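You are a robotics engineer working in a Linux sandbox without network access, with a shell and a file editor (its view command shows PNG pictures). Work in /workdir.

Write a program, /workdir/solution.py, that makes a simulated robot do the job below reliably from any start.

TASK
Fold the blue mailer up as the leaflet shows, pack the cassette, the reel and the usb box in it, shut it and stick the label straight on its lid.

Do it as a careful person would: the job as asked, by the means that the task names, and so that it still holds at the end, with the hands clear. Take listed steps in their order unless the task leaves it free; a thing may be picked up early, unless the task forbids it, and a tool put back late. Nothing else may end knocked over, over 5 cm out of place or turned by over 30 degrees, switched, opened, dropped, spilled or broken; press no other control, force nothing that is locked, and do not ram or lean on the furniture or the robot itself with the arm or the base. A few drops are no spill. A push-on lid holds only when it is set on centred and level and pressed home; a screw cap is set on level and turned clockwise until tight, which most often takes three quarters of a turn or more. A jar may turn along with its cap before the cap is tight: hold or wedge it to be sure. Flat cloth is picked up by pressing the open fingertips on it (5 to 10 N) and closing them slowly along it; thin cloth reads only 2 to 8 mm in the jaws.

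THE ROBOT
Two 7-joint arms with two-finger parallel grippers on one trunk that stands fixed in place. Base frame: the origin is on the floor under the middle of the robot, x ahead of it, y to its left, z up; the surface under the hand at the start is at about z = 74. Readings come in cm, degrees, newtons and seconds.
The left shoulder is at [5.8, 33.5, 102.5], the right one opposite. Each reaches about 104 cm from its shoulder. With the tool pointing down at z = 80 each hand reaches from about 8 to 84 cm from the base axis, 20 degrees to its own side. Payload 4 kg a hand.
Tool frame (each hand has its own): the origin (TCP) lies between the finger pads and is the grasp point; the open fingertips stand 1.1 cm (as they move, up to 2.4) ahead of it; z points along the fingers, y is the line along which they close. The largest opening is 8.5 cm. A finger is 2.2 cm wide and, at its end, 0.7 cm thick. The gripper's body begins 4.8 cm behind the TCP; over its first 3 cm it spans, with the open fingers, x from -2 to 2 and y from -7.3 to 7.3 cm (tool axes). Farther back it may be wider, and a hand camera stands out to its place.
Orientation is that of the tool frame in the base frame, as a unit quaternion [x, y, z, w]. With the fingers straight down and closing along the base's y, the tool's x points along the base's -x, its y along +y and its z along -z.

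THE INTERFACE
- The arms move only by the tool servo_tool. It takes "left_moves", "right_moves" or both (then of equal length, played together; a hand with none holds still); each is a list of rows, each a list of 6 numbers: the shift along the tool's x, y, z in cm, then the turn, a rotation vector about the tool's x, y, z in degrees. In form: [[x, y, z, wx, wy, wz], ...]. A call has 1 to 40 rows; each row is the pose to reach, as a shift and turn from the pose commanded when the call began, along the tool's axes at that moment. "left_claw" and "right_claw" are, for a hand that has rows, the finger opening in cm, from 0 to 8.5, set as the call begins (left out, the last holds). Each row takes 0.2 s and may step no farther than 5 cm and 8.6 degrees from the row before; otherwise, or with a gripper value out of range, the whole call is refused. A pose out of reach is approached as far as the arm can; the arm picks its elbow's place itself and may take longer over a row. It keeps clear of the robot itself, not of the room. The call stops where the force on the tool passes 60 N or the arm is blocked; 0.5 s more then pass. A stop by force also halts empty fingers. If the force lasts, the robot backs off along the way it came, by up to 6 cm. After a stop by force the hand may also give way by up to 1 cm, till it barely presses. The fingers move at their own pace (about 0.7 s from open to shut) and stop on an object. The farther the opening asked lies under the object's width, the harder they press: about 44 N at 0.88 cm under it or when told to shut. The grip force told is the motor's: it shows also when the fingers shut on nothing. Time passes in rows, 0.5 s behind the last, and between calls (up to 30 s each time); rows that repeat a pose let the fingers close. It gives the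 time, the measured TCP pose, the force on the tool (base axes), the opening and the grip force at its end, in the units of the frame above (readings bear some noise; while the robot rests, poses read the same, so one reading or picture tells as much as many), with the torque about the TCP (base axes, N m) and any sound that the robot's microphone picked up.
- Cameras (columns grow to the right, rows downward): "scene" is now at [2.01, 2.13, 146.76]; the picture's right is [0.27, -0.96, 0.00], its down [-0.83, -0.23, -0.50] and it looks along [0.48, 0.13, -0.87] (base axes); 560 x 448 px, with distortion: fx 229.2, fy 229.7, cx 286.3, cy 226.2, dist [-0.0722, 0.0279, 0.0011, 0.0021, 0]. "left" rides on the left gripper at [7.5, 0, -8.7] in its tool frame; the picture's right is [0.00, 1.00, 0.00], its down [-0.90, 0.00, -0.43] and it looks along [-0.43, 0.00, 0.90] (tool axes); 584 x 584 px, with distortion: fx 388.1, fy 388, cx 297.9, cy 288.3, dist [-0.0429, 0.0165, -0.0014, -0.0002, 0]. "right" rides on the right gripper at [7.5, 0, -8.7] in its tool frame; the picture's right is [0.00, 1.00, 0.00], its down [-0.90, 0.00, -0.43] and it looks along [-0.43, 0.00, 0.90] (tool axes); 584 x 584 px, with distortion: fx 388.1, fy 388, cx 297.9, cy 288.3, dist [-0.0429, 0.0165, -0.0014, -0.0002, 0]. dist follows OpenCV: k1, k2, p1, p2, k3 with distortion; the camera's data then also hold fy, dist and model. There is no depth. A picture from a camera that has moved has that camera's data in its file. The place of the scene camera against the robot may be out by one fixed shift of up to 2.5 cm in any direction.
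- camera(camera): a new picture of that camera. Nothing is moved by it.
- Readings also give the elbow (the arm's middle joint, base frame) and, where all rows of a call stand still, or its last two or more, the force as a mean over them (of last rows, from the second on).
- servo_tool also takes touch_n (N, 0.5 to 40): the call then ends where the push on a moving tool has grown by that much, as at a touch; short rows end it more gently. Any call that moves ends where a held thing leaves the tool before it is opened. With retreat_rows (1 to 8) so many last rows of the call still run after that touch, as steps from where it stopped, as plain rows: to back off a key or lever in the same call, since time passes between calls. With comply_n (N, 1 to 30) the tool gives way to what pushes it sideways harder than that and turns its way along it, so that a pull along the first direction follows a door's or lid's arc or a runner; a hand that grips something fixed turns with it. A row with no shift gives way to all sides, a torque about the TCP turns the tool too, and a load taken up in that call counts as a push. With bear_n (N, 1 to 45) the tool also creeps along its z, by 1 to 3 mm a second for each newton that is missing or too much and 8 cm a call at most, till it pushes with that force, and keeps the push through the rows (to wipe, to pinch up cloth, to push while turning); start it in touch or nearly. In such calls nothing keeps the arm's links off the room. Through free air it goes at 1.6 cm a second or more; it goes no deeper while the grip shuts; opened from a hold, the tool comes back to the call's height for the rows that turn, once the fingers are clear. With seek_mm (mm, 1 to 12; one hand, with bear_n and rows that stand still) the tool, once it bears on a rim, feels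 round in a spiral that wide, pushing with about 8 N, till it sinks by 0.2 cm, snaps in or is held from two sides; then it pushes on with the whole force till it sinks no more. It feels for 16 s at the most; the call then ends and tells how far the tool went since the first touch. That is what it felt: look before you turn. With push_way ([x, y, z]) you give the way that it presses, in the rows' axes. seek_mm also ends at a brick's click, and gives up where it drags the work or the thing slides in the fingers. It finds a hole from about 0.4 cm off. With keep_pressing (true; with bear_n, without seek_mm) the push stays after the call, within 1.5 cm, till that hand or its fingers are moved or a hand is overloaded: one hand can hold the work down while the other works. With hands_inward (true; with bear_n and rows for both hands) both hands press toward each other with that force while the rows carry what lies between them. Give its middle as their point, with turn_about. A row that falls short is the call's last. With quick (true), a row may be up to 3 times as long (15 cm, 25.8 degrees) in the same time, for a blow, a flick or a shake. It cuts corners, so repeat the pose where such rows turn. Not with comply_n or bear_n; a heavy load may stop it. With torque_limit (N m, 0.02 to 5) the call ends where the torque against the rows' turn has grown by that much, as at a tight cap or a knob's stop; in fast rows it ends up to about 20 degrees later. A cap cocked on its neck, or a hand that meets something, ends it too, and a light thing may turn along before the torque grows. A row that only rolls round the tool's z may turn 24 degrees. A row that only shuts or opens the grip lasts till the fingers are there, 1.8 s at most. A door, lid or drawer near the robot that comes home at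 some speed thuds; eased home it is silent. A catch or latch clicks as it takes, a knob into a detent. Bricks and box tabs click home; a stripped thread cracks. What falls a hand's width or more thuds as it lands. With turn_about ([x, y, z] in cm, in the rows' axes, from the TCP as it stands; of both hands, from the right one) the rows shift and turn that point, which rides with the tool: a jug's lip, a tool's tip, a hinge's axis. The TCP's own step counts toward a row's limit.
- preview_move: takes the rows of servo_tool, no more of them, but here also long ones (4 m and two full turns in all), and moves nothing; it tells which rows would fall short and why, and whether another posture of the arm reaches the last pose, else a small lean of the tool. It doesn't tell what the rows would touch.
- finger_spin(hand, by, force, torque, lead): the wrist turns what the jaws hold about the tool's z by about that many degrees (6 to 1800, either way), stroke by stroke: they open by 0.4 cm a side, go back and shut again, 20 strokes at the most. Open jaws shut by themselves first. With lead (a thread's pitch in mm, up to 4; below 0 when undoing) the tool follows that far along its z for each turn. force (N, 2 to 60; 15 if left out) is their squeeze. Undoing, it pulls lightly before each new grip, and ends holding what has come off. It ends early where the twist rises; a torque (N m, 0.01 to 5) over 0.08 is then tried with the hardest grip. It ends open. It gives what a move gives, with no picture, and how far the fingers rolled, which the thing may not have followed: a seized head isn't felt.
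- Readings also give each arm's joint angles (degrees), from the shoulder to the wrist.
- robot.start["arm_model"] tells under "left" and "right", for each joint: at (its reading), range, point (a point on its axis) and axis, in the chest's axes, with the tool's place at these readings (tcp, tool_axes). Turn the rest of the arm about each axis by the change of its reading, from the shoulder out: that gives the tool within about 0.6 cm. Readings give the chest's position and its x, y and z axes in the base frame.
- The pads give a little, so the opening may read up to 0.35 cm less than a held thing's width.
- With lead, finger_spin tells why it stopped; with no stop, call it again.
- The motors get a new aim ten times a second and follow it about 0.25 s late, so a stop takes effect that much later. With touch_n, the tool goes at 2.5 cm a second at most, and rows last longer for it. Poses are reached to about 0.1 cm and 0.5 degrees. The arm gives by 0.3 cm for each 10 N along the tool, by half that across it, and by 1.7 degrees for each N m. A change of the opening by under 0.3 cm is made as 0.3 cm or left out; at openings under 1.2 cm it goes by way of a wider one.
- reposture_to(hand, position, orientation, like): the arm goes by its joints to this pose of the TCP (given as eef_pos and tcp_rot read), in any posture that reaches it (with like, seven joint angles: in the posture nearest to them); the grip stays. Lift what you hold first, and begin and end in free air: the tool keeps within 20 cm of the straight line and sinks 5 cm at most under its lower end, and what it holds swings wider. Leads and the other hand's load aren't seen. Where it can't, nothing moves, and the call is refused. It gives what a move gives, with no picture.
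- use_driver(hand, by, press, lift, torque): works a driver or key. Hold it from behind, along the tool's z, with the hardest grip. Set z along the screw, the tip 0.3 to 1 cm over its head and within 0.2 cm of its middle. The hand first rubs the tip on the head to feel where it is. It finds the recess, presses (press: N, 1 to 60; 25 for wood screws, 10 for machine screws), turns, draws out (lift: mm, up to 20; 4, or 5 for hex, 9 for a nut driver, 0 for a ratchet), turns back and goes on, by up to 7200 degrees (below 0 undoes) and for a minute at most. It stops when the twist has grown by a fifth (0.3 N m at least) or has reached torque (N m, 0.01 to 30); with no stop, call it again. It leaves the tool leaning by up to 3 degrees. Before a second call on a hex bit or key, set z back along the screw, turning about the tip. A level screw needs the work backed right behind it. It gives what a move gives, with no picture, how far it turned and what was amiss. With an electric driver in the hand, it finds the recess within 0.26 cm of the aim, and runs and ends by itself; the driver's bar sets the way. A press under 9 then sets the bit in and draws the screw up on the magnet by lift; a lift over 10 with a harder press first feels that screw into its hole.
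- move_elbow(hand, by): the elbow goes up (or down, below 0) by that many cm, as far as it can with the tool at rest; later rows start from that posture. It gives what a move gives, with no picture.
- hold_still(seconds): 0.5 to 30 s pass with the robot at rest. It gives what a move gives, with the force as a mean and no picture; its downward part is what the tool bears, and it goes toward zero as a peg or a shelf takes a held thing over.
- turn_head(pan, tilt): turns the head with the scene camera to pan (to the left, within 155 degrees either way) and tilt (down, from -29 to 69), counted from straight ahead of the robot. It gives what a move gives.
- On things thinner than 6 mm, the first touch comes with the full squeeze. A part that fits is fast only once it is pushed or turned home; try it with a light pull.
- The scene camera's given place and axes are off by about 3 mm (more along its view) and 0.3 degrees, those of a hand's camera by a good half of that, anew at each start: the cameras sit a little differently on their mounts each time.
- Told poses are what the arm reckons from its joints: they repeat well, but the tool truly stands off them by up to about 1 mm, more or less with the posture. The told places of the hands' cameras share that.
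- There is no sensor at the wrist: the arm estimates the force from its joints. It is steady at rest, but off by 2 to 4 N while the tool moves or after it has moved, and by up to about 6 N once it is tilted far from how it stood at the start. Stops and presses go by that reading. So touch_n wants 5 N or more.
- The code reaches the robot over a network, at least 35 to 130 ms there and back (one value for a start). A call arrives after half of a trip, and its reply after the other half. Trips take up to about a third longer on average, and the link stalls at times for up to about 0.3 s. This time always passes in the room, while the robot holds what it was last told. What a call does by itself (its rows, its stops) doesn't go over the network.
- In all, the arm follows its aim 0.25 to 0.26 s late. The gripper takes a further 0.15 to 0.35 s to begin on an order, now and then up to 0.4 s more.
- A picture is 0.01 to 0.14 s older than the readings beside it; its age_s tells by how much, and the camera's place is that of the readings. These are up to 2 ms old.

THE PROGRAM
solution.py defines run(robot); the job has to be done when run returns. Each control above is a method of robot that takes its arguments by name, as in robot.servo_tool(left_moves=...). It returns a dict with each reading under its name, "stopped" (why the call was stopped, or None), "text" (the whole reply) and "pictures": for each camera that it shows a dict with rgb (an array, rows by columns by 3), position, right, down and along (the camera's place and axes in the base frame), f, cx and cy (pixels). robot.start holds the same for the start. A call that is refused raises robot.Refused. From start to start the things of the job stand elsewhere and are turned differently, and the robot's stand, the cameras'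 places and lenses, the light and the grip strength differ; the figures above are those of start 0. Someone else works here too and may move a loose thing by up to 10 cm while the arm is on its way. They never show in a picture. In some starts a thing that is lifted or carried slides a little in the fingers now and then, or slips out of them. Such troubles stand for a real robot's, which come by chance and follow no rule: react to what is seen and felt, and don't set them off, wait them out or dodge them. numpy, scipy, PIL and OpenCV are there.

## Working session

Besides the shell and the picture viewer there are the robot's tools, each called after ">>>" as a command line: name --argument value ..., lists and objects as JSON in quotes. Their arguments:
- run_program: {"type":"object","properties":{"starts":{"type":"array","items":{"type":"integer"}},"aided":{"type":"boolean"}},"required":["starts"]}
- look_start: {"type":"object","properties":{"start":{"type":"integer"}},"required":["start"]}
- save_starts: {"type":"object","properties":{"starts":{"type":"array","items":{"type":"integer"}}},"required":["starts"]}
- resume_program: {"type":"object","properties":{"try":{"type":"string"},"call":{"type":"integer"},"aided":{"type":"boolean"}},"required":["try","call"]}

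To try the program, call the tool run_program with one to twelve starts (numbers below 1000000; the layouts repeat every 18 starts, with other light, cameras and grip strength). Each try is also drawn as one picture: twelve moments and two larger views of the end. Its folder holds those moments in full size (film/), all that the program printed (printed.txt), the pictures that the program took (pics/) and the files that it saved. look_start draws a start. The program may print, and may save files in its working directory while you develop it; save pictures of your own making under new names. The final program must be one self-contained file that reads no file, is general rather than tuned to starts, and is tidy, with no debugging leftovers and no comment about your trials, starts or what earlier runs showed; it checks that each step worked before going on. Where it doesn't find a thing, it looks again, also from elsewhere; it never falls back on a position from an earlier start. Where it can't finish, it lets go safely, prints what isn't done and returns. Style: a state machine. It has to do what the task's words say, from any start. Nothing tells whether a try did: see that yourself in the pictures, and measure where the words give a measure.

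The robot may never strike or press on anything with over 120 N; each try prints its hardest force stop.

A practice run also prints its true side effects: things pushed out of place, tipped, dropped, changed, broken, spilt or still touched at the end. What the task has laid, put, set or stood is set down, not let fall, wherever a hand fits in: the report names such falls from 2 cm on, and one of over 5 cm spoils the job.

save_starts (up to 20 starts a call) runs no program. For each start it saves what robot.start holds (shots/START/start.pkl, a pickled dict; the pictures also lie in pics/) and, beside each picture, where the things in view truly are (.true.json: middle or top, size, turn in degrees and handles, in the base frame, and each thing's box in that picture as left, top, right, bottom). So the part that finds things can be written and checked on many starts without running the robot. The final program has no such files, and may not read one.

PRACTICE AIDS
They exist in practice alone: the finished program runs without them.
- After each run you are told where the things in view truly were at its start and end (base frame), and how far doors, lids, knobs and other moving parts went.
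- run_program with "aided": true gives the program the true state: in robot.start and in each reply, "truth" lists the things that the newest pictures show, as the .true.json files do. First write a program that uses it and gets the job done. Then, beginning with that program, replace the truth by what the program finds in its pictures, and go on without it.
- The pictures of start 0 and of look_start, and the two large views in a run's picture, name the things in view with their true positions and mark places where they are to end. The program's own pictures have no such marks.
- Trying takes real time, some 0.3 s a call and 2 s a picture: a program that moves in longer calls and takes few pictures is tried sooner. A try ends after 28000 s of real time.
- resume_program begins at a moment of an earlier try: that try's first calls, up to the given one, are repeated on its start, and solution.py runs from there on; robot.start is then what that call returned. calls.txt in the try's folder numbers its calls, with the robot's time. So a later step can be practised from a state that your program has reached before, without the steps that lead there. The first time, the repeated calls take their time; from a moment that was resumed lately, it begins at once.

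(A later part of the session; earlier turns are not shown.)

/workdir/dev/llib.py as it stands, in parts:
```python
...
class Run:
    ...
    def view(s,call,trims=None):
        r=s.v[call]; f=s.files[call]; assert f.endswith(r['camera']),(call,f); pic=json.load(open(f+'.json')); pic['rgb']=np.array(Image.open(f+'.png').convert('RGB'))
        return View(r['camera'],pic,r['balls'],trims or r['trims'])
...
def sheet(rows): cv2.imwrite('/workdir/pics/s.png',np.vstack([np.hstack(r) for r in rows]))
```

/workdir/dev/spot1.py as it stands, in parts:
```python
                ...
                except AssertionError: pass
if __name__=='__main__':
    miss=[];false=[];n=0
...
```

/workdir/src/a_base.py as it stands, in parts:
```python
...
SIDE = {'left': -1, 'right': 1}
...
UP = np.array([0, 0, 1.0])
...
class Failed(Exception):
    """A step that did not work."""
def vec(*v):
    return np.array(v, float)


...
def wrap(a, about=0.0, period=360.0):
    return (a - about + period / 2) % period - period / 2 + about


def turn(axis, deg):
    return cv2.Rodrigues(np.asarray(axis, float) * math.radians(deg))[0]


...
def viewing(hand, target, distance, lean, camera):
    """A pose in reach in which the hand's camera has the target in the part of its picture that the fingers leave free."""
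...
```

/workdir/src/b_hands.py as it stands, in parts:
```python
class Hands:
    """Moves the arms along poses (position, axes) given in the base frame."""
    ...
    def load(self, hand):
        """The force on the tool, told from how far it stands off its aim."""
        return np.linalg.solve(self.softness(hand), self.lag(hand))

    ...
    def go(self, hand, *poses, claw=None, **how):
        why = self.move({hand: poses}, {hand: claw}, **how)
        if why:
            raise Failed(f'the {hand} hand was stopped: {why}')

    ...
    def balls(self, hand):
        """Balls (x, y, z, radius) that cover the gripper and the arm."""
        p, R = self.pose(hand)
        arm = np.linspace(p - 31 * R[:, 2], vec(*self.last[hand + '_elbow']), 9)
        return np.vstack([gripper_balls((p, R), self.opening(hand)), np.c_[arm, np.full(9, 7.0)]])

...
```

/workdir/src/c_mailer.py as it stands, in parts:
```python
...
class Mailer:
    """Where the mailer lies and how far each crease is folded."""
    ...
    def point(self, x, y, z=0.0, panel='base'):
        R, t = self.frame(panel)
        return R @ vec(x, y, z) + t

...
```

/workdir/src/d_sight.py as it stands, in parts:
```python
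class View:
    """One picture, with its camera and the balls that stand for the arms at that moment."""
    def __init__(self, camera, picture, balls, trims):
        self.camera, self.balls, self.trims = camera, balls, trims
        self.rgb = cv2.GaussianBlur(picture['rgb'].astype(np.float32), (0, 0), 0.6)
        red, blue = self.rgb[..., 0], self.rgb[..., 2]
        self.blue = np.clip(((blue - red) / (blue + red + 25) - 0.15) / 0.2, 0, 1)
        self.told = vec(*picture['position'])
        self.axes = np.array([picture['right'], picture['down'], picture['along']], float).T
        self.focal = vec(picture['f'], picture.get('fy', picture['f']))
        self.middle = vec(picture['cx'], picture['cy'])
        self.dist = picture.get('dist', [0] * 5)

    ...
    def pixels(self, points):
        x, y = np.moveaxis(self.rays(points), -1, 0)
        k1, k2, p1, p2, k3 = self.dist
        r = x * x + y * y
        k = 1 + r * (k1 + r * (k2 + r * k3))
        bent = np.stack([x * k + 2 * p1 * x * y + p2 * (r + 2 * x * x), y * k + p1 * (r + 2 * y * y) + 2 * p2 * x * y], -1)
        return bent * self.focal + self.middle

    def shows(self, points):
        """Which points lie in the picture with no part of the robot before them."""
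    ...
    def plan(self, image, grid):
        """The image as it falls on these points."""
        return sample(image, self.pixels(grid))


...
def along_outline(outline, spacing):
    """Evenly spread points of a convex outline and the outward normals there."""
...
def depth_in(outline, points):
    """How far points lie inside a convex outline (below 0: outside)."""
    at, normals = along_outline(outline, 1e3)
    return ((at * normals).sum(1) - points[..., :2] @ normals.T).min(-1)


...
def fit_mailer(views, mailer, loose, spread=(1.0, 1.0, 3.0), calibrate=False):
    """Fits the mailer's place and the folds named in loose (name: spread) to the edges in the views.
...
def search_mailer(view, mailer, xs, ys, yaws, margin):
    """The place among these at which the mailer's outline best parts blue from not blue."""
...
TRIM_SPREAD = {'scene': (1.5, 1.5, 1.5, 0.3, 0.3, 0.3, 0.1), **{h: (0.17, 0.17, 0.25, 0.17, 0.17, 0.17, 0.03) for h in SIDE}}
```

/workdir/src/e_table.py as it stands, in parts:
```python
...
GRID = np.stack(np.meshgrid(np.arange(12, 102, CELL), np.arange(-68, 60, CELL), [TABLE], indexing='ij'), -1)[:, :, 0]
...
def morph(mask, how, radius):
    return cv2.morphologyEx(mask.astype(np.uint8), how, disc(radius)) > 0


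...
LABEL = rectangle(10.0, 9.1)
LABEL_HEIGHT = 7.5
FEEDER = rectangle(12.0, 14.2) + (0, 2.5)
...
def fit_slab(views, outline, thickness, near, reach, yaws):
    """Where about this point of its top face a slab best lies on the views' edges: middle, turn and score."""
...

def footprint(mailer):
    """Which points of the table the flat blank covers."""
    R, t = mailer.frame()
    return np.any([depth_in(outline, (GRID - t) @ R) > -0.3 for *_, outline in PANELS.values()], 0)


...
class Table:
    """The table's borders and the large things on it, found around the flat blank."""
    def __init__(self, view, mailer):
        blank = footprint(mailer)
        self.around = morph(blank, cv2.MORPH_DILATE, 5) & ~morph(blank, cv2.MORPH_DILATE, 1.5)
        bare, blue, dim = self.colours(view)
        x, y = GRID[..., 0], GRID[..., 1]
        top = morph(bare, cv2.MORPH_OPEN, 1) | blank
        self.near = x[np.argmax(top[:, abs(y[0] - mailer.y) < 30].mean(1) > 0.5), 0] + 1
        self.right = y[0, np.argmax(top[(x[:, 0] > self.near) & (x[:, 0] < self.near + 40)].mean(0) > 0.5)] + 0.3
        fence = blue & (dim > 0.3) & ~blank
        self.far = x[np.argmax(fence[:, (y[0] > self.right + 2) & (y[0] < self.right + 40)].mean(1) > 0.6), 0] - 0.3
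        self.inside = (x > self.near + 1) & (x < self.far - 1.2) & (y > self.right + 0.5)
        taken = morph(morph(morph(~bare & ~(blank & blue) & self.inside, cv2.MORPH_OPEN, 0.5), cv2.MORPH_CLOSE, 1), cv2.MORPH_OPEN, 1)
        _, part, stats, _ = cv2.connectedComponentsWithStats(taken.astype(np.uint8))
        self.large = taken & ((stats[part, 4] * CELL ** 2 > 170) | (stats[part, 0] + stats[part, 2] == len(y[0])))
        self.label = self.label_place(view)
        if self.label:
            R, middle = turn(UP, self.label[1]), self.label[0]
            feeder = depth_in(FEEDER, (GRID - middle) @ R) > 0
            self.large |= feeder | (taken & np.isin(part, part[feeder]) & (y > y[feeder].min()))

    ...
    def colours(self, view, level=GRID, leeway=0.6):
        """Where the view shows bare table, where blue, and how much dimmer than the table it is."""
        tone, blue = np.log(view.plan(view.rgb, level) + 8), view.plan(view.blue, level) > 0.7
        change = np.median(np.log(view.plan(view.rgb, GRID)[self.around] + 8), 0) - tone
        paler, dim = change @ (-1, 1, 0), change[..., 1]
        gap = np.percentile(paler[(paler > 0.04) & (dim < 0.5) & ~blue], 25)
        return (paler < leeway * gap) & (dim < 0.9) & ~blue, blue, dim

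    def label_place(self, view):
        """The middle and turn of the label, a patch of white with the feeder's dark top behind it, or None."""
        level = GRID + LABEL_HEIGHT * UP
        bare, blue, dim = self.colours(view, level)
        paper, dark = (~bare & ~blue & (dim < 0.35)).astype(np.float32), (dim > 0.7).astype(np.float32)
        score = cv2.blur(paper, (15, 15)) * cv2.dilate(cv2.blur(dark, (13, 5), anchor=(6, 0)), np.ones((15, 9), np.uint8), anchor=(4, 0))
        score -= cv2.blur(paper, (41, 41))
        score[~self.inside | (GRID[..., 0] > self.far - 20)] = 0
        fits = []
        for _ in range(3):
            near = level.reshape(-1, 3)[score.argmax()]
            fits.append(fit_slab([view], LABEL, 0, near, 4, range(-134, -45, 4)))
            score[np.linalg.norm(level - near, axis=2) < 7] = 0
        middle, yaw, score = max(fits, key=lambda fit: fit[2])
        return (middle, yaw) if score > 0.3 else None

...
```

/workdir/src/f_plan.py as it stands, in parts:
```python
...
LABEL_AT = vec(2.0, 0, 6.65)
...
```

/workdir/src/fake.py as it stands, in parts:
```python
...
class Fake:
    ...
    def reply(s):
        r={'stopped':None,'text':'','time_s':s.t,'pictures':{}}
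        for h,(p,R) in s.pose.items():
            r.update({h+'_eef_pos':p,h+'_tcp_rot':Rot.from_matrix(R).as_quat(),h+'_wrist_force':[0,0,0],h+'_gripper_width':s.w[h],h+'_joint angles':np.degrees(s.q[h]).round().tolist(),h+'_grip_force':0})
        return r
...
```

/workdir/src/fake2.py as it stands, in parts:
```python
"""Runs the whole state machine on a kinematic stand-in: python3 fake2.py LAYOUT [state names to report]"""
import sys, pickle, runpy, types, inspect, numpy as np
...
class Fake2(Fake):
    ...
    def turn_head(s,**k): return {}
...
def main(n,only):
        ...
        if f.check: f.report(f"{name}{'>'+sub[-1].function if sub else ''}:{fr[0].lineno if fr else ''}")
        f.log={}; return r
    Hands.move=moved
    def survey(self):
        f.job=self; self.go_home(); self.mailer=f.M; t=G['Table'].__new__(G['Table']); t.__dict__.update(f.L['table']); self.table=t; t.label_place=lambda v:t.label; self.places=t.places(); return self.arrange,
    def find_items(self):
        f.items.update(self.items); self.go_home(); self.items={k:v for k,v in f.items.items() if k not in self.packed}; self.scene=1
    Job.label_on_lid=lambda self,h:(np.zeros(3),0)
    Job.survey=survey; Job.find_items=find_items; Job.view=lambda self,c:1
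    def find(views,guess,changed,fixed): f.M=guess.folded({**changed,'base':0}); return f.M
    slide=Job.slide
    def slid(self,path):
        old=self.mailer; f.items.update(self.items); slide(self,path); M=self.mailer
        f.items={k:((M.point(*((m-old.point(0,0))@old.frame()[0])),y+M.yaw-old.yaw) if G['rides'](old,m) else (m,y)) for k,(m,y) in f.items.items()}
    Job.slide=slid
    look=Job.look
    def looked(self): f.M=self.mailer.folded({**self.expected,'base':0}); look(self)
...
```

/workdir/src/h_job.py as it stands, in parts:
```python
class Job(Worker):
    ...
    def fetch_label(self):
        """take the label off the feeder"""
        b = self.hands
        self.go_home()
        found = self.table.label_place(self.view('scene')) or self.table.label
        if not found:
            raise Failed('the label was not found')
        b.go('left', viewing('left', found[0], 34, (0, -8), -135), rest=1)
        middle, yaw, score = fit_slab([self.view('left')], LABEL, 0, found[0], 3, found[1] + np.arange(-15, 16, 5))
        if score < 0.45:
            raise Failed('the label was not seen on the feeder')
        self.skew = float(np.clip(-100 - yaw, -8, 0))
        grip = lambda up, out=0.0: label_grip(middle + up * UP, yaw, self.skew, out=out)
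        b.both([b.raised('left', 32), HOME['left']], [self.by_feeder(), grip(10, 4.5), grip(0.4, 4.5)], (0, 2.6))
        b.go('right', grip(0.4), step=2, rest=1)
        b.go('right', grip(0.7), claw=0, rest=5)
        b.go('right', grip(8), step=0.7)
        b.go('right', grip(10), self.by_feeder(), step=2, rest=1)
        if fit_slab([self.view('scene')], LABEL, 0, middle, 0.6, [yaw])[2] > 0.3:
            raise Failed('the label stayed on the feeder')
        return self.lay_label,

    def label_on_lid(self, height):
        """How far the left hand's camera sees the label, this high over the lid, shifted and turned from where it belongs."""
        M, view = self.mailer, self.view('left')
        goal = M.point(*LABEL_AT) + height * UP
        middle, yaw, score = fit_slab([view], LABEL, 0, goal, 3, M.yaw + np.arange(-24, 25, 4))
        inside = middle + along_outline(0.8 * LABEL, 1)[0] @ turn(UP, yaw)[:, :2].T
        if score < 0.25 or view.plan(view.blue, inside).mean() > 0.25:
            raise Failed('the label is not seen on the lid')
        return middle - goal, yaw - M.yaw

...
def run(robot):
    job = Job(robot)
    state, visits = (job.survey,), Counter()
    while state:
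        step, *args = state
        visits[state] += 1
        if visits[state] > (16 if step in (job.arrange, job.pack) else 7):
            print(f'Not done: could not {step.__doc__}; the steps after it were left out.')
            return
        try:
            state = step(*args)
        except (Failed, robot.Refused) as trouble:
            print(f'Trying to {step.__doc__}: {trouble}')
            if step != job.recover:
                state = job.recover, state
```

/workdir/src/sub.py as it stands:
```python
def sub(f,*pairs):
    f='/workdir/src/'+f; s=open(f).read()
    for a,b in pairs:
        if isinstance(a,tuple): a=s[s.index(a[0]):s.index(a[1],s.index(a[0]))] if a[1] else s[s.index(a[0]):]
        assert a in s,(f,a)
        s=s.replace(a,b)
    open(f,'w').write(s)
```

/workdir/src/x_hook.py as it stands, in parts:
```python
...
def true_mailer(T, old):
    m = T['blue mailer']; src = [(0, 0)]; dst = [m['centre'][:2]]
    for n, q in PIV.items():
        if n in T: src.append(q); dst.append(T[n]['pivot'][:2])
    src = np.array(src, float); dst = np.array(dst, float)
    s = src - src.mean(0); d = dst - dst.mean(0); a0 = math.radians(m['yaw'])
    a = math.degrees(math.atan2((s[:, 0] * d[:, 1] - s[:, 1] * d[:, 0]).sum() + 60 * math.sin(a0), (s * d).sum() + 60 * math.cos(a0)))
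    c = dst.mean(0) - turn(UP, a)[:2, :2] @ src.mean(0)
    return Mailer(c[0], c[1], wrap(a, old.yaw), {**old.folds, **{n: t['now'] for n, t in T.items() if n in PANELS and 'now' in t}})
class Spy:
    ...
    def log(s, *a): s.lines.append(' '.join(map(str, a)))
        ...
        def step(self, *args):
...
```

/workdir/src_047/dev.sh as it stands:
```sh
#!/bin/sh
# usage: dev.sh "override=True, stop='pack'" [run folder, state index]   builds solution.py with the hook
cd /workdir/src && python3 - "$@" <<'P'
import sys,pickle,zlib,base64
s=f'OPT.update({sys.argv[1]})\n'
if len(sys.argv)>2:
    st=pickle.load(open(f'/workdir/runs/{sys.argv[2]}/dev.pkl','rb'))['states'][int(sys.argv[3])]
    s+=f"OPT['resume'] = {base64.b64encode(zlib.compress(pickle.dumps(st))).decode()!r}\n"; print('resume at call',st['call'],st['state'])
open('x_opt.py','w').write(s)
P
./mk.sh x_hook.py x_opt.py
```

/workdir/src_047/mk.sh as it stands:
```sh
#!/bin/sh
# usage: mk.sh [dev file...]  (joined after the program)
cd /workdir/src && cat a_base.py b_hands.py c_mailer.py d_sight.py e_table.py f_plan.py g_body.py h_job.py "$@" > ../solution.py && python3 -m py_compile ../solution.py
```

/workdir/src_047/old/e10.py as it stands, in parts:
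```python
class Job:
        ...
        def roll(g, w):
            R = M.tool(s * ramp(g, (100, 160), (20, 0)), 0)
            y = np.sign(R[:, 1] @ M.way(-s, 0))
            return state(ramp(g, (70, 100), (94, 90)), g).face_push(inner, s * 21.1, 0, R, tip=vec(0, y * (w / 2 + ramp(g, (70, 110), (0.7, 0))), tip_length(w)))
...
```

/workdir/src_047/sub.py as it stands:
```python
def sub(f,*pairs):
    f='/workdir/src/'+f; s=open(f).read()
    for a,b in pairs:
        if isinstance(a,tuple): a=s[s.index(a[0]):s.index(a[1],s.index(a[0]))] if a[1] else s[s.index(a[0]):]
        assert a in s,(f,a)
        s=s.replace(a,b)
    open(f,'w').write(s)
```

View /workdir/runs/058_start42/film.png

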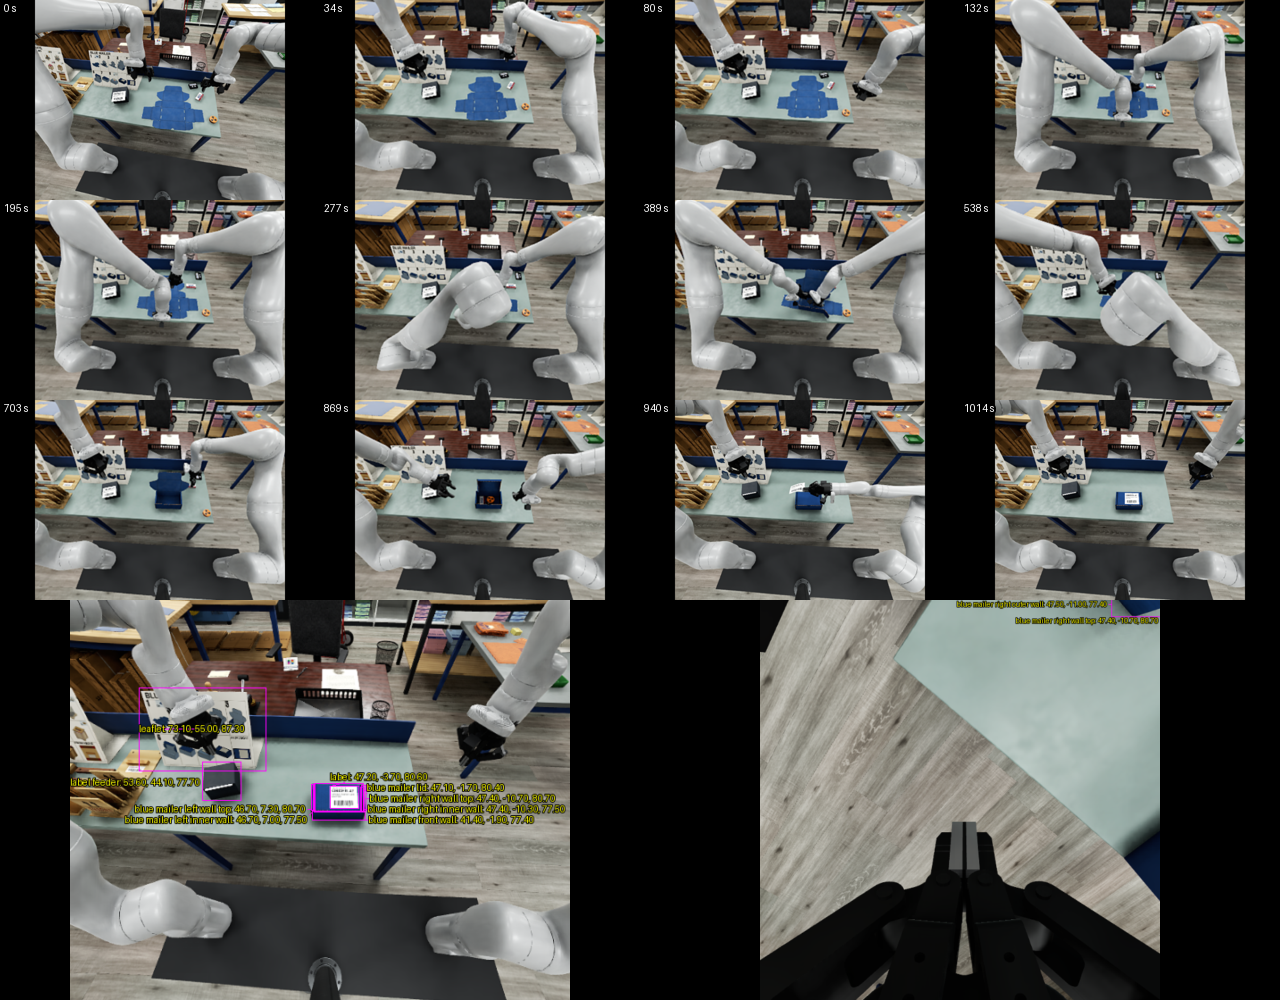

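```bash
cd /workdir; cat > /tmp/a.py <<'E'
exec(open('/workdir/dev/llib.py').read())
r=Run('058_start42'); print(list(r.v)); 
fs=sorted(glob.glob(r.dir+'/pics/*.png')); print([os.path.basename(f) for f in fs][-14:])
r.files=dict(zip(sorted(r.v),[f[:-4] for f in fs[-len(r.v):]]))
ims=[]
for c,h,si in ((475,0.65,2),(511,0,4)):
    v=r.view(c); M=Mailer(*r.d['states'][si]['mailer']); goal=M.point(*LABEL_AT)+h*UP
    m,yaw,sc=fit_slab([v],LABEL,0,goal,3,M.yaw+np.arange(-24,25,4)); print(m-goal,yaw-M.yaw,sc)
    im=v.rgb[...,::-1].astype(np.uint8).copy()
    for mm,a,col in((m,yaw,(0,0,255)),(goal,M.yaw,(0,255,0))):
        P=mm+np.c_[LABEL,np.zeros(4)]@turn(UP,a).T; cv2.polylines(im,[v.pixels(P).round().astype(np.int32)],True,col,1)
    ims.append(im[:420])
sheet([ims])
E
python3 /tmp/a.py
```

```text
[463, 465, 471, 475, 483, 484, 485, 507, 508, 509, 511]
['518_scene.png', '520_left.png', '526_scene.png', '530_left.png', '538_scene.png', '539_left.png', '540_right.png', '562_scene.png', '563_left.png', '564_right.png', '566_left.png']
[-0.068 -0.068  0.   ] 0.25 0.70952936785516
[1.032 0.166 0.   ] -0.25 0.5750472114935441
```

View /workdir/pics/s.png

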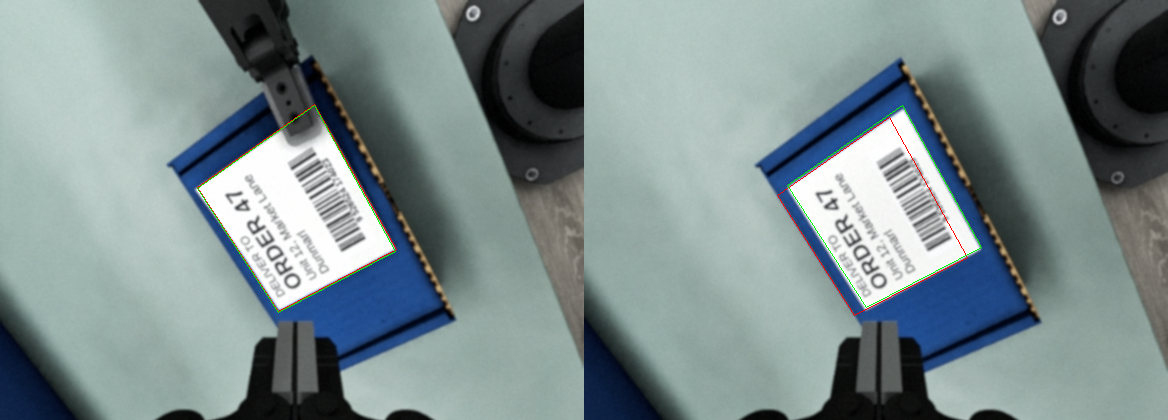

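```bash
cd /workdir/src; python3 - <<'E'
from sub import sub
sub('e_table.py',("""def footprint(mailer):""",'''def fit_label(view, middle, yaw):
    """Where about this place the label best parts white from the blue lid: middle, turn and score."""
    at, out = (np.c_[a, np.zeros(len(a))] for a in along_outline(LABEL, 0.6))
    for margin, reach, turns in (0.4, 3, range(-24, 25, 3)), (0.15, 0.5, range(-4, 5)), (0.06, 0.2, np.arange(-1.5, 1.6, 0.25)):
        steps = np.linspace(-reach, reach, 21)
        places, best = middle + np.stack(np.meshgrid(steps, steps, [0.0]), -1).reshape(-1, 3), []
        for a in yaw + np.asarray(turns, float):
            inner, outer = (view.plan(view.blue, places[:, None] + (at + k * out) @ turn(UP, a).T) for k in (-margin, margin))
            score = (outer - inner).mean(1)
            best.append((score.max(), a, score.argmax()))
        score, yaw, k = max(best)
        middle = places[k]
    return middle, yaw, float(score)


def footprint(mailer):'''))
sub('h_job.py',(("        middle, yaw, score = fit_slab([view], LABEL, 0, goal, 3","            raise Failed('the label is not seen on the lid')"),"""        middle, yaw, score = fit_label(view, goal, M.yaw)
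        if score < 0.12:
"""))
E
cd ..; sed -i 's/fit_slab(\[v\],LABEL,0,goal,3,M.yaw+np.arange(-24,25,4))/fit_label(v,goal,M.yaw)/; s/((475,0.65,2),(511,0,4))/((475,0.65,2),(511,0,4),(511,-0.15,4),(508,0,4),(484,0,3))/; s/; print(\[os.path.*$//' /tmp/a.py; python3 /tmp/a.py;  python3 - <<'E'
import pickle
d=pickle.load(open('/workdir/runs/058_start42/dev.pkl','rb'))
for l in d['looks']:
    if l['kind']=='view' and l['call'] in (465,471,475,511): print(l['call'],l['T'].get('label'))
E
```

```text
[463, 465, 471, 475, 483, 484, 485, 507, 508, 509, 511]
[-0.11 -0.07  0.  ] -0.25 0.6531608700752258
[-0.02  0.07  0.  ] -0.25 0.47250884771347046
[-0.02  0.03  0.  ] -0.25 0.45597702264785767
[0.02 0.16 0.  ] -0.5 0.3564717769622803
[-0.02  0.19  0.  ] -0.5 0.3612709641456604
465 {'name': 'label', 'centre': [50.0, 43.0, 81.5], 'size': [10.0, 9.1, 0.0], 'yaw': -73.0, 'tilt': 0, 'foot_top_z': [81.4, 81.6]}
471 {'name': 'label', 'centre': [47.7, 6.3, 90.8], 'size': [10.0, 9.1, 0.0], 'yaw': -81.0, 'tilt': 29, 'foot_top_z': [88.0, 93.6]}
475 {'name': 'label', 'centre': [47.2, -3.3, 81.3], 'size': [10.0, 9.1, 0.0], 'yaw': -88.0, 'tilt': 7, 'foot_top_z': [80.6, 82.0]}
511 {'name': 'label', 'centre': [47.2, -3.7, 80.6], 'size': [10.0, 9.1, 0.0], 'yaw': -87.0, 'tilt': 2, 'foot_top_z': [80.4, 80.8]}
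```

```bash
cd /workdir; ls shots | tr '\n' ' '; cat > dev/lab2.py <<'E'
exec(open('/workdir/dev/llib.py').read())
import zlib
out=[]
for d in sorted(glob.glob('/workdir/runs/04[5-8]*')+glob.glob('/workdir/runs/0[6-9]*')):
    try: r=Run(os.path.basename(d))
    except Exception: continue
    S=r.d['states']
    if len(S)<2 or S[0]['state'][0]!='survey' or not S[1]['mailer']: continue
    c=min(r.v); v=r.view(c,S[1]['trims']); T=r.v[c]['T']; t=Table(v,Mailer(*S[1]['mailer'])); L=T.get('label') or r.d['T'].get('label')
    e='None' if not t.label else '?' if not L else f"{np.linalg.norm(t.label[0][:2]-L['centre'][:2]):.1f}/{wrap(t.label[1]-L['yaw']):.0f}"
    n=int(r.name.split('start')[1]); out.append((n%18,f"{n}:L{n%18}({t.near:.0f},{t.right:.0f},{t.far:.0f},{GRID[t.large][:,1].min():.0f}) {e}"))
print(*[o[1] for o in sorted(out)],sep=' | ')
E
python3 dev/lab2.py
```

```text
0 1 10 11 12 13 14 15 16 17 2 3 4 5 6 7 8 9 37:L1(28,-48,79,16) 0.2/0 | 56:L2(24,-38,74,24) 0.1/-1 | 40:L4(24,-48,74,17) 0.4/0 | 42:L6(33,-33,84,34) 0.3/1 | 62:L8(24,-33,74,28) 0.3/0 | 45:L9(38,-38,89,26) 0.3/0 | 30:L12(24,-33,74,36) 0.1/0 | 48:L12(24,-33,74,36) 0.3/1 | 49:L13(38,-43,89,19) 0.3/2 | 32:L14(33,-38,84,30) 0.1/0 | 50:L14(32,-39,84,56) None | 51:L15(28,-48,79,16) 0.1/-0 | 52:L16(28,-38,79,22) 0.1/0 | 53:L17(33,-38,84,20) 0.2/0
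```

>>> save_starts --starts '[100,101,102,103,104,105,106,107,108,109,110,111,112,113,114,115,116,117,118,119]'

```text
shots/100: start.pkl, pics/000_scene.true.json, pics/000_right.true.json, pics/000_left.true.json
shots/101: start.pkl, pics/000_scene.true.json, pics/000_right.true.json, pics/000_left.true.json
shots/102: start.pkl, pics/000_scene.true.json, pics/000_right.true.json, pics/000_left.true.json
shots/103: start.pkl, pics/000_scene.true.json, pics/000_right.true.json, pics/000_left.true.json
shots/104: start.pkl, pics/000_scene.true.json, pics/000_right.true.json, pics/000_left.true.json
shots/105: start.pkl, pics/000_scene.true.json, pics/000_right.true.json, pics/000_left.true.json
shots/106: start.pkl, pics/000_scene.true.json, pics/000_right.true.json, pics/000_left.true.json
shots/107: start.pkl, pics/000_scene.true.json, pics/000_right.true.json, pics/000_left.true.json
shots/108: start.pkl, pics/000_scene.true.json, pics/000_right.true.json, pics/000_left.true.json
shots/109: start.pkl, pics/000_scene.true.json, pics/000_right.true.json, pics/000_left.true.json
shots/110: start.pkl, pics/000_scene.true.json, pics/000_right.true.json, pics/000_left.true.json
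shots/111: start.pkl, pics/000_scene.true.json, pics/000_right.true.json, pics/000_left.true.json
shots/112: start.pkl, pics/000_scene.true.json, pics/000_right.true.json, pics/000_left.true.json
shots/113: start.pkl, pics/000_scene.true.json, pics/000_right.true.json, pics/000_left.true.json
shots/114: start.pkl, pics/000_scene.true.json, pics/000_right.true.json, pics/000_left.true.json
shots/115: start.pkl, pics/000_scene.true.json, pics/000_right.true.json, pics/000_left.true.json
shots/116: start.pkl, pics/000_scene.true.json, pics/000_right.true.json, pics/000_left.true.json
shots/117: start.pkl, pics/000_scene.true.json, pics/000_right.true.json, pics/000_left.true.json
shots/118: start.pkl, pics/000_scene.true.json, pics/000_right.true.json, pics/000_left.true.json
shots/119: start.pkl, pics/000_scene.true.json, pics/000_right.true.json, pics/000_left.true.json
```

>>> save_starts --starts '[120,121,122,123,124,125,126,127,128,129,130,131,132,133,134,135,136,137,138,50]'

```text
shots/120: start.pkl, pics/000_scene.true.json, pics/000_right.true.json, pics/000_left.true.json
shots/121: start.pkl, pics/000_scene.true.json, pics/000_right.true.json, pics/000_left.true.json
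shots/122: start.pkl, pics/000_scene.true.json, pics/000_right.true.json, pics/000_left.true.json
shots/123: start.pkl, pics/000_scene.true.json, pics/000_right.true.json, pics/000_left.true.json
shots/124: start.pkl, pics/000_scene.true.json, pics/000_right.true.json, pics/000_left.true.json
shots/125: start.pkl, pics/000_scene.true.json, pics/000_right.true.json, pics/000_left.true.json
shots/126: start.pkl, pics/000_scene.true.json, pics/000_right.true.json, pics/000_left.true.json
shots/127: start.pkl, pics/000_scene.true.json, pics/000_right.true.json, pics/000_left.true.json
shots/128: start.pkl, pics/000_scene.true.json, pics/000_right.true.json, pics/000_left.true.json
shots/129: start.pkl, pics/000_scene.true.json, pics/000_right.true.json, pics/000_left.true.json
shots/130: start.pkl, pics/000_scene.true.json, pics/000_right.true.json, pics/000_left.true.json
shots/131: start.pkl, pics/000_scene.true.json, pics/000_right.true.json, pics/000_left.true.json
shots/132: start.pkl, pics/000_scene.true.json, pics/000_right.true.json, pics/000_left.true.json
shots/133: start.pkl, pics/000_scene.true.json, pics/000_right.true.json, pics/000_left.true.json
shots/134: start.pkl, pics/000_scene.true.json, pics/000_right.true.json, pics/000_left.true.json
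shots/135: start.pkl, pics/000_scene.true.json, pics/000_right.true.json, pics/000_left.true.json
shots/136: start.pkl, pics/000_scene.true.json, pics/000_right.true.json, pics/000_left.true.json
shots/137: start.pkl, pics/000_scene.true.json, pics/000_right.true.json, pics/000_left.true.json
shots/138: start.pkl, pics/000_scene.true.json, pics/000_right.true.json, pics/000_left.true.json
shots/50: start.pkl, pics/000_scene.true.json, pics/000_right.true.json, pics/000_left.true.json
```

```bash
cd /workdir; cat > dev/shot1.py <<'E'
"""Table, label and spots on saved starts (arms may hide things there)"""
exec(open('/workdir/dev/llib.py').read())
def load(n):
    st=pickle.load(open(f'/workdir/shots/{n}/start.pkl','rb')); T={t['name']:t for t in (lambda j:j if isinstance(j,list) else next(v for v in j.values() if isinstance(v,list) and v and isinstance(v[0],dict)))(json.load(open(f'/workdir/shots/{n}/pics/000_scene.true.json')))}
    class R: start=st
    b=Hands(R); v=View('scene',st['pictures']['scene'],np.vstack([b.balls(h) for h in SIDE]),{c:np.zeros(7) for c in TRIM_SPREAD})
    m=T['blue mailer']; M=Mailer(*m['centre'][:2],m['yaw'])
    M2=search_mailer(v,M,M.x+np.arange(-4,4.1,.5),M.y+np.arange(-4,4.1,.5),[M.yaw],0.6); M2,_=fit_mailer([v],M2,{}); v.trims['scene'][:3]+=v.axes.T@vec(M.x-M2.x,M.y-M2.y,0)
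    return v,M,T
ALL=[50]+list(range(100,139))
if __name__=='__main__':
    ims=[]
    for n in ALL:
        v,M,T=load(n); pl=v.plan(v.rgb,GRID); sat=(pl[footprint(M)^morph(footprint(M),cv2.MORPH_DILATE,5)].min(1)>245).mean(); ims.append((np.median(pl[morph(footprint(M),cv2.MORPH_DILATE,5)&~footprint(M)][:,0]),n,pl[::-1,::-1,::-1].astype(np.uint8).copy()))
    ims.sort(key=lambda x:-x[0]); print([(n,int(b)) for b,n,_ in ims])
    pick=ims[:7]+ims[-3:]
    for b,n,im in pick: cv2.putText(im,str(n),(5,20),0,0.6,(0,0,255),2)
    sheet([[p[2] for p in pick[:5]],[p[2] for p in pick[5:]]])
E
python3 dev/shot1.py
```

```text
[(50, 248), (100, 202), (115, 191), (114, 191), (102, 185), (123, 183), (127, 182), (129, 180), (111, 178), (134, 178), (138, 174), (132, 173), (112, 172), (101, 171), (103, 171), (120, 171), (137, 170), (107, 170), (113, 170), (121, 169), (124, 168), (133, 165), (128, 165), (131, 163), (109, 163), (116, 163), (110, 163), (119, 160), (108, 155), (136, 155), (104, 153), (130, 152), (106, 148), (117, 147), (125, 143), (118, 139), (126, 137), (105, 132), (135, 131), (122, 129)]
```

View /workdir/pics/s.png

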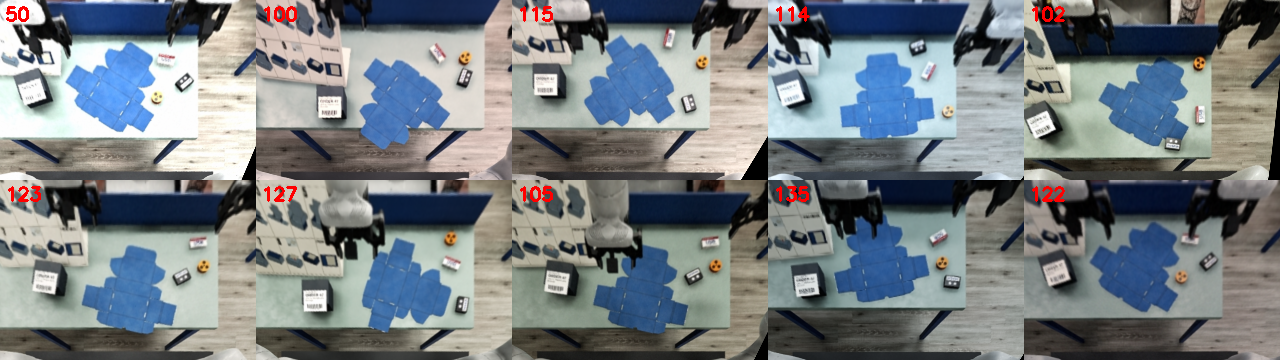

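```bash
cd /workdir/src; python3 - <<'E'
from sub import sub
sub('e_table.py',(('''        """The middle and turn of the label, a patch''',"        middle, yaw, score = max(fits"),'''        """The middle and turn of the label, a white patch with the feeder's dark top behind it, or None."""
        level = GRID + LABEL_HEIGHT * UP
        _, blue, dim = self.colours(view, level)
        paper, dark = (~blue & (dim < 0.35)).astype(np.float32), ((dim > 0.6) & view.shows(level)).astype(np.float32)
        score = cv2.blur(paper, (15, 15)) * np.roll(cv2.blur(dark, (19, 7)), -13, 0)
        score[~self.inside | (GRID[..., 0] > self.far - 20) | (GRID[..., 1] < 10)] = 0
        fits = []
        for _ in range(3):
            near = level.reshape(-1, 3)[score.argmax()]
            fits.append(fit_slab([view], LABEL, 0, near, 4.5, range(-134, -45, 4)))
            score[np.linalg.norm(level - near, axis=2) < 7] = 0
'''))
E
cd ..; cat > dev/shot2.py <<'E'
__name__='x'; exec(open('/workdir/dev/shot1.py').read())
out=[]
for n in ALL:
    v,M,T=load(n); t=Table(v,M); L=T.get('label')
    e='None' if not t.label else '?' if not L else f"{np.linalg.norm(t.label[0][:2]-L['centre'][:2]):.1f}/{wrap(t.label[1]-L['yaw']):.0f}"
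    out.append((n%18,f"{n}:L{n%18}({t.near:.0f},{t.right:.0f},{t.far:.0f}) {e}"))
print(*[o[1] for o in sorted(out)],sep=' | ')
E
python3 dev/shot2.py & python3 dev/lab2.py; wait
```

```text
37:L1(28,-48,79,16) 0.2/0 | 56:L2(24,-38,74,24) 0.1/-1 | 40:L4(24,-48,74,17) 0.4/0 | 42:L6(33,-33,84,34) 0.3/1 | 62:L8(24,-33,74,28) 0.3/0 | 45:L9(38,-38,89,26) 0.3/0 | 30:L12(24,-33,74,36) 0.1/0 | 48:L12(24,-33,74,36) 0.3/1 | 49:L13(38,-43,89,19) 0.3/2 | 32:L14(33,-38,84,30) 0.1/0 | 50:L14(32,-39,84,32) 0.2/0 | 51:L15(28,-48,79,16) 0.1/-0 | 52:L16(28,-38,79,22) 0.1/0 | 53:L17(33,-38,84,20) 0.2/0
108:L0(28,-34,80) 0.4/1 | 126:L0(28,-34,80) None | 109:L1(28,-48,79) 0.1/0 | 127:L1(28,-49,80) 0.4/-1 | 110:L2(24,-39,74) 0.3/0 | 128:L2(24,-39,74) 0.3/-0 | 111:L3(33,-39,85) 0.4/0 | 129:L3(33,-39,85) 2.1/-0 | 112:L4(24,-49,74) 0.1/0 | 130:L4(24,-49,75) 0.2/1 | 113:L5(34,-48,84) 0.4/1 | 131:L5(33,-49,85) None | 114:L6(33,-34,84) None | 132:L6(33,-34,85) 3.3/0 | 115:L7(38,-39,90) None | 133:L7(38,-39,89) 0.5/0 | 116:L8(24,-34,75) None | 134:L8(24,-34,75) 0.5/0 | 117:L9(38,-39,90) 0.3/0 | 135:L9(38,-38,90) 0.9/-2 | 100:L10(38,-54,90) 0.4/0 | 118:L10(38,-54,89) 9.7/-1 | 136:L10(38,-54,90) 0.6/-0 | 101:L11(32,-49,85) 0.9/-1 | 119:L11(33,-49,85) 0.5/0 | 137:L11(33,-49,85) 0.8/-0 | 102:L12(24,-33,74) 0.3/1 | 120:L12(23,-34,75) 0.8/1 | 138:L12(24,-34,75) None | 103:L13(38,-44,90) None | 121:L13(38,-44,90) None | 104:L14(33,-39,85) 0.5/0 | 122:L14(33,-39,86) None | 50:L14(32,-39,84) 3.1/0 | 105:L15(28,-49,80) 0.7/-0 | 123:L15(28,-49,80) 0.5/-0 | 106:L16(28,-38,79) 0.1/0 | 124:L16(28,-39,80) 0.3/1 | 107:L17(33,-39,85) 0.2/0 | 125:L17(33,-39,85) 0.4/1
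```

```bash
cd /workdir; cat > /tmp/a.py <<'E'
__name__='x'; exec(open('/workdir/dev/shot1.py').read())
ims=[]
for n in (126,131,114,115,116,138,103,121,122,118,132,50):
    v,M,T=load(n); L=T['label']; c=vec(*L['centre']); P=c+np.c_[LABEL,np.zeros(4)]@turn(UP,L['yaw']).T
    s1=fit_slab([v],LABEL,0,c,1,[L['yaw']]); v.balls=v.balls[:1]*0+[0,0,0,0.1]; s2=fit_slab([v],LABEL,0,c,1,[L['yaw']]); t=Table(v,M)
    print(n,f'{s1[2]:.2f} {s2[2]:.2f}','None' if not t.label else round(np.linalg.norm(t.label[0][:2]-c[:2]),1),end=' | ')
    u=v.pixels(c); ims.append(cv2.resize(cv2.getRectSubPix(v.rgb[...,::-1].astype(np.uint8),(70,70),tuple(map(float,u))),None,fx=2.5,fy=2.5))
sheet([ims[:6],ims[6:]])
E
python3 /tmp/a.py
```

```text
126 0.28 0.28 None | 131 0.28 0.28 None | 114 0.29 0.29 None | 115 0.29 0.29 None | 116 0.27 0.27 None | 138 0.26 0.26 None | 103 0.24 0.24 None | 121 0.24 0.24 None | 122 0.28 0.28 None | 118 0.42 0.42 9.7 | 132 0.24 0.24 3.3 | 50 0.28 0.28 3.1 | 
```

View /workdir/pics/s.png

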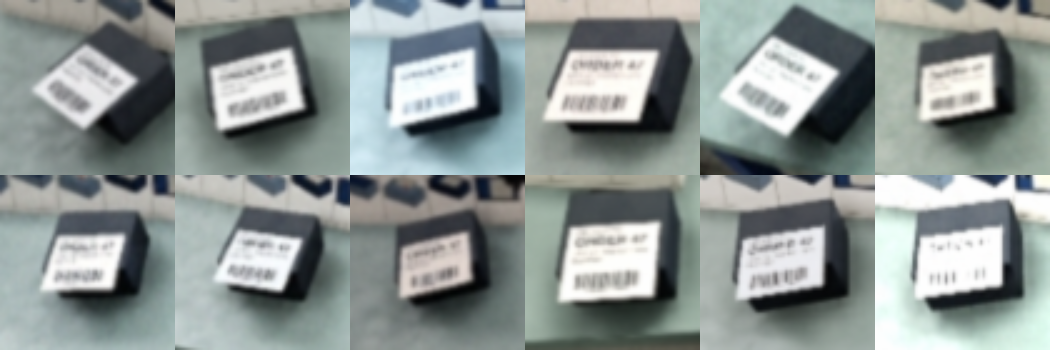

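```bash
cd /workdir/src; python3 - <<'E'
from sub import sub
sub('e_table.py',(('def fit_label(',"        steps = np.linspace(-reach, reach, 21)\n        places"),'''def fit_label(view, ground, middle, yaw):
    """Where about this place the label best stands out from its ground, an image of how dark or blue the view is: middle, turn and score."""
    at, out = (np.c_[a, np.zeros(len(a))] for a in along_outline(LABEL, 0.6))
    for margin, reach, turns in (0.45, 4, range(-44, 45, 4)), (0.15, 0.6, range(-5, 6)), (0.06, 0.2, np.arange(-1.5, 1.6, 0.25)):
        margin = max(margin, 0.55 * (view.camera == 'scene'))
'''),("view.plan(view.blue, places[:, None]","view.plan(ground, places[:, None]"),
("fits.append(fit_slab([view], LABEL, 0, near, 4.5, range(-134, -45, 4)))","fits.append(fit_label(view, view.dark, near, -90))"),
("return (middle, yaw) if score > 0.3 else None","print(round(score,2),end=' '); return (middle, yaw) if score > 0.2 else None"))
sub('d_sight.py',("        self.told = ","        self.dark = -np.log(self.rgb.mean(2) + 25)\n        self.told = "))
E
cd ..; python3 dev/shot2.py | sed 's/([-0-9,]*)//g' & python3 dev/lab2.py | sed 's/([-0-9,]*)//g'; wait; cat > /tmp/a.py <<'E'
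exec(open('/workdir/dev/llib.py').read())
r=Run('058_start42'); fs=sorted(glob.glob(r.dir+'/pics/*.png')); r.files=dict(zip(sorted(r.v),[f[:-4] for f in fs[-len(r.v):]]))
for c in (463,465,471):
    v=r.view(c); print(c,fit_label(v,v.dark,vec(50.5,42.5,81.5),-80), fit_slab([v],LABEL,0,vec(50.5,42.5,81.5),3,range(-90,-60,5)))
for c,h,si in ((475,0.65,2),(511,0,4)):
    v=r.view(c); M=Mailer(*r.d['states'][si]['mailer']); goal=M.point(*LABEL_AT)+h*UP; m,yaw,sc=fit_label(v,v.blue,goal,M.yaw); print(m-goal,yaw-M.yaw,sc)
E
python3 /tmp/a.py
```

```text
1.11 1.32 1.06 1.23 1.13 1.19 1.1 0.93 0.9 0.86 1.03 1.0 0.8 0.67 37:L1 0.3/1 | 56:L2 0.2/-1 | 40:L4 0.4/-1 | 42:L6 0.4/0 | 62:L8 0.3/0 | 45:L9 0.3/-0 | 30:L12 0.1/0 | 48:L12 0.2/1 | 49:L13 0.3/-1 | 32:L14 0.1/0 | 50:L14 0.1/-0 | 51:L15 0.2/-1 | 52:L16 0.2/1 | 53:L17 0.3/0
0.89 1.06 0.96 1.19 0.81 1.26 0.99 0.93 0.87 0.67 1.05 0.98 1.17 1.13 1.13 0.82 1.01 0.74 1.15 0.3 0.94 0.99 0.94 0.92 0.78 0.78 0.89 0.7 0.96 0.96 0.93 1.03 1.03 0.97 1.06 0.77 1.15 1.09 1.04 0.86 108:L0 0.4/1 | 126:L0 0.4/0 | 109:L1 0.0/0 | 127:L1 0.4/-0 | 110:L2 0.3/0 | 128:L2 0.3/0 | 111:L3 0.4/1 | 129:L3 0.5/0 | 112:L4 0.1/0 | 130:L4 0.1/1 | 113:L5 0.3/0 | 131:L5 0.7/0 | 114:L6 0.3/1 | 132:L6 0.6/2 | 115:L7 1.1/0 | 133:L7 0.4/-0 | 116:L8 1.0/1 | 134:L8 0.5/0 | 117:L9 0.2/-0 | 135:L9 0.8/0 | 100:L10 0.4/0 | 118:L10 15.0/-31 | 136:L10 0.4/1 | 101:L11 0.8/-1 | 119:L11 0.3/-2 | 137:L11 0.8/-0 | 102:L12 0.3/0 | 120:L12 0.6/1 | 138:L12 0.6/1 | 103:L13 0.3/-1 | 121:L13 0.6/-0 | 104:L14 0.4/1 | 122:L14 0.5/2 | 50:L14 0.2/0 | 105:L15 0.6/0 | 123:L15 0.4/-0 | 106:L16 0.1/0 | 124:L16 0.2/1 | 107:L17 0.2/0 | 125:L17 0.4/1
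463 (array([49.86, 42.64, 81.5 ]), np.float64(-73.0), 1.1406409740447998) (array([49.932, 42.699, 81.5  ]), np.float64(-72.0), 0.39864394749142623)
465 (array([50.  , 42.86, 81.5 ]), np.float64(-72.5), 0.3271128535270691) (array([49.999, 42.899, 81.5  ]), np.float64(-72.5), 0.6991778395484735)
471 (array([52.08, 42.94, 81.5 ]), np.float64(-74.0), 0.5900932550430298) (array([51.732, 44.199, 81.5  ]), np.float64(-72.75), 0.3242543961526777)
[-0.1  -0.08  0.  ] 0.0 0.6483186483383179
[-0.02  0.06  0.  ] -0.25 0.47110387682914734
```

```bash
cd /workdir/src; python3 - <<'E'
from sub import sub
sub('e_table.py',(('def fit_label(','def footprint('),'''def fit_label(view, ground, middle, yaw):
    """Where about this place the label best stands out from its ground, an image of how dark or blue the view is: middle, turn and score."""
    at, out = (np.c_[a, np.zeros(len(a))] for a in along_outline(LABEL, 0.6))

    def contrast(places, a, margin):
        inner, outer = (view.plan(ground, places[:, None] + (at + k * out) @ turn(UP, a).T) for k in (-margin, margin))
        return (outer - inner).mean(1)
    for margin, reach, turns in (0.45, 4, range(-44, 45, 4)), (0.15, 0.6, range(-5, 6)), (0.06, 0.2, np.arange(-1.5, 1.6, 0.25)):
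        steps = np.linspace(-reach, reach, 21)
        places = middle + np.stack(np.meshgrid(steps, steps, [0.0]), -1).reshape(-1, 3)
        scores = np.array([contrast(places, yaw + a, 0.55 if view.camera == 'scene' else margin) for a in turns])
        i, k = np.unravel_index(scores.argmax(), scores.shape)
        middle, yaw = places[k], yaw + turns[i]
    return middle, yaw, float(contrast(middle[None], yaw, 0.5)[0])


'''),
("print(round(score,2),end=' '); return (middle, yaw) if score > 0.2 else None","return (middle, yaw) if score > 0.4 and paper[np.linalg.norm(level - middle, axis=2) < 4].mean() > 0.4 else None"))
sub('h_job.py',(("        found = self.table.label_place(self.view('scene')) or","        self.skew = "),"""        found = self.table.label_place(self.view('scene'))
        if not found and self.skew is not None:
            return self.lay_label,
        if not found:
            b.turn_head(25)
            found = self.table.label_place(self.view('scene'))
            b.turn_head(3)
        if not found:
            raise Failed('the label was not found')
        b.go('left', viewing('left', found[0], 34, (0, -8), -135), rest=1)
        view = self.view('left')
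        middle, yaw, score = fit_label(view, view.dark, *found)
        if score < 0.3:
            raise Failed('the label was not seen on the feeder')
"""),
("""        if fit_slab([self.view('scene')], LABEL, 0, middle, 0.6, [yaw])[2] > 0.3:
""","""        found = self.table.label_place(self.view('scene'))
        if found and np.linalg.norm(found[0] - middle) < 3:
"""),
("fit_label(view, goal, M.yaw)\n        if score < 0.12:","fit_label(view, view.blue, goal, M.yaw)\n        if score < 0.3:"))
sub('e_table.py',("""        self.label = self.label_place(view)
        if self.label:
            R, middle = turn(UP, self.label[1]), self.label[0]
            feeder = depth_in(FEEDER, (GRID - middle) @ R) > 0""","""        label = self.label_place(view)
        if label:
            feeder = depth_in(FEEDER, (GRID - label[0]) @ turn(UP, label[1])) > 0"""))
E
cd ..; sed -i 's/t=Table(v,M); L=/t=Table(v,M); t.label=t.label_place(v); L=/' dev/shot2.py; sed -i "s/'mailer'\])); L=/'mailer'])); t.label=t.label_place(v); L=/" dev/lab2.py; python3 dev/shot2.py | sed 's/([-0-9,]*)//g' | tr '|' '\n' | grep -v " [01]\.[0-9]/" & python3 dev/lab2.py | sed 's/([-0-9,]*)//g' | tr '|' '\n' | grep -v " [01]\.[0-9]/"; wait; cat >> /tmp/a.py <<'E'
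import zlib
t=Table.__new__(Table); t.__dict__.update(pickle.loads(zlib.decompress(r.d['states'][1]['table']))); print([t.label_place(r.view(c)) for c in (463,471,507)])
E
python3 /tmp/a.py | cut -c1-150
```

```text
 118:L10 None 
463 (array([49.86, 42.64, 81.5 ]), np.float64(-73.0), 1.0936133861541748) (array([49.932, 42.699, 81.5  ]), np.float64(-72.0), 0.39864394749142623)
465 (array([50.  , 42.86, 81.5 ]), np.float64(-72.5), 0.9359825253486633) (array([49.999, 42.899, 81.5  ]), np.float64(-72.5), 0.6991778395484735)
471 (array([52.08, 42.94, 81.5 ]), np.float64(-74.0), 0.5612605810165405) (array([51.732, 44.199, 81.5  ]), np.float64(-72.75), 0.3242543961526777)
[-0.1  -0.08  0.  ] 0.0 0.9375
[-0.02  0.06  0.  ] -0.25 1.0
[(array([49.86, 42.64, 81.5 ]), np.float64(-73.0)), None, None]
```

```bash
cd /workdir/src; python3 - <<'E'
from sub import sub
sub('fake2.py',("t.label_place=lambda v:t.label;","t.label_place=lambda v:t.label if self.skew is None else None;"),("Job.view=lambda self,c:1","Job.view=lambda self,c:types.SimpleNamespace(dark=0); G['fit_label']=lambda v,g,m,yaw:(m,yaw,1)"))
sub('h_job.py',(("        visits[state] += 1","        try:"),"""        visits[state] += 1
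        if visits[state] > (16 if step in (job.arrange, job.pack, job.recover) else 7):
            print(f'Not done: could not {step.__doc__}; the steps after it were left out.')
            return
"""))
E
./mk.sh; cd /tmp; timeout 500 python3 /workdir/src/fake2.py 5 open_up back_wall fetch_label 2>&1 | cut -c1-260; cd /workdir/src; ./dev.sh "fails=3, stop='front_wall'" 048_start56 9
```

```text
LAYOUT 5
106 back_wall:1305: l:lid/box -0.1[-3.5,-2.8,0.0], l:lid/link- 0.2, l:tuck/body -0.1[-3.5,-2.8,0.0], l:tuck/box -0.1[-3.5,-2.8,0.0], r:right wing/link+ 0.3, r:tuck/link- 0.3
110 back_wall:1307: l:lid/link+ -0.1[-3.5,-2.8,0.0], l:lid/link- -0.1[-3.5,-2.8,0.0]
126 back_wall:1310: l:lid/box -0.1[-3.5,-2.8,0.0], l:lid/link- 0.2, l:tuck/box -0.1[-3.5,-2.8,0.0], r:far/ 0.4, r:joint/6 0.3, r:lid/link- 0.3, r:right wing/link+ 0.3, r:right wing/link- -0.1[6.4,8.7,8.5]
time 677
resume at call 87 ('back_wall',)
```

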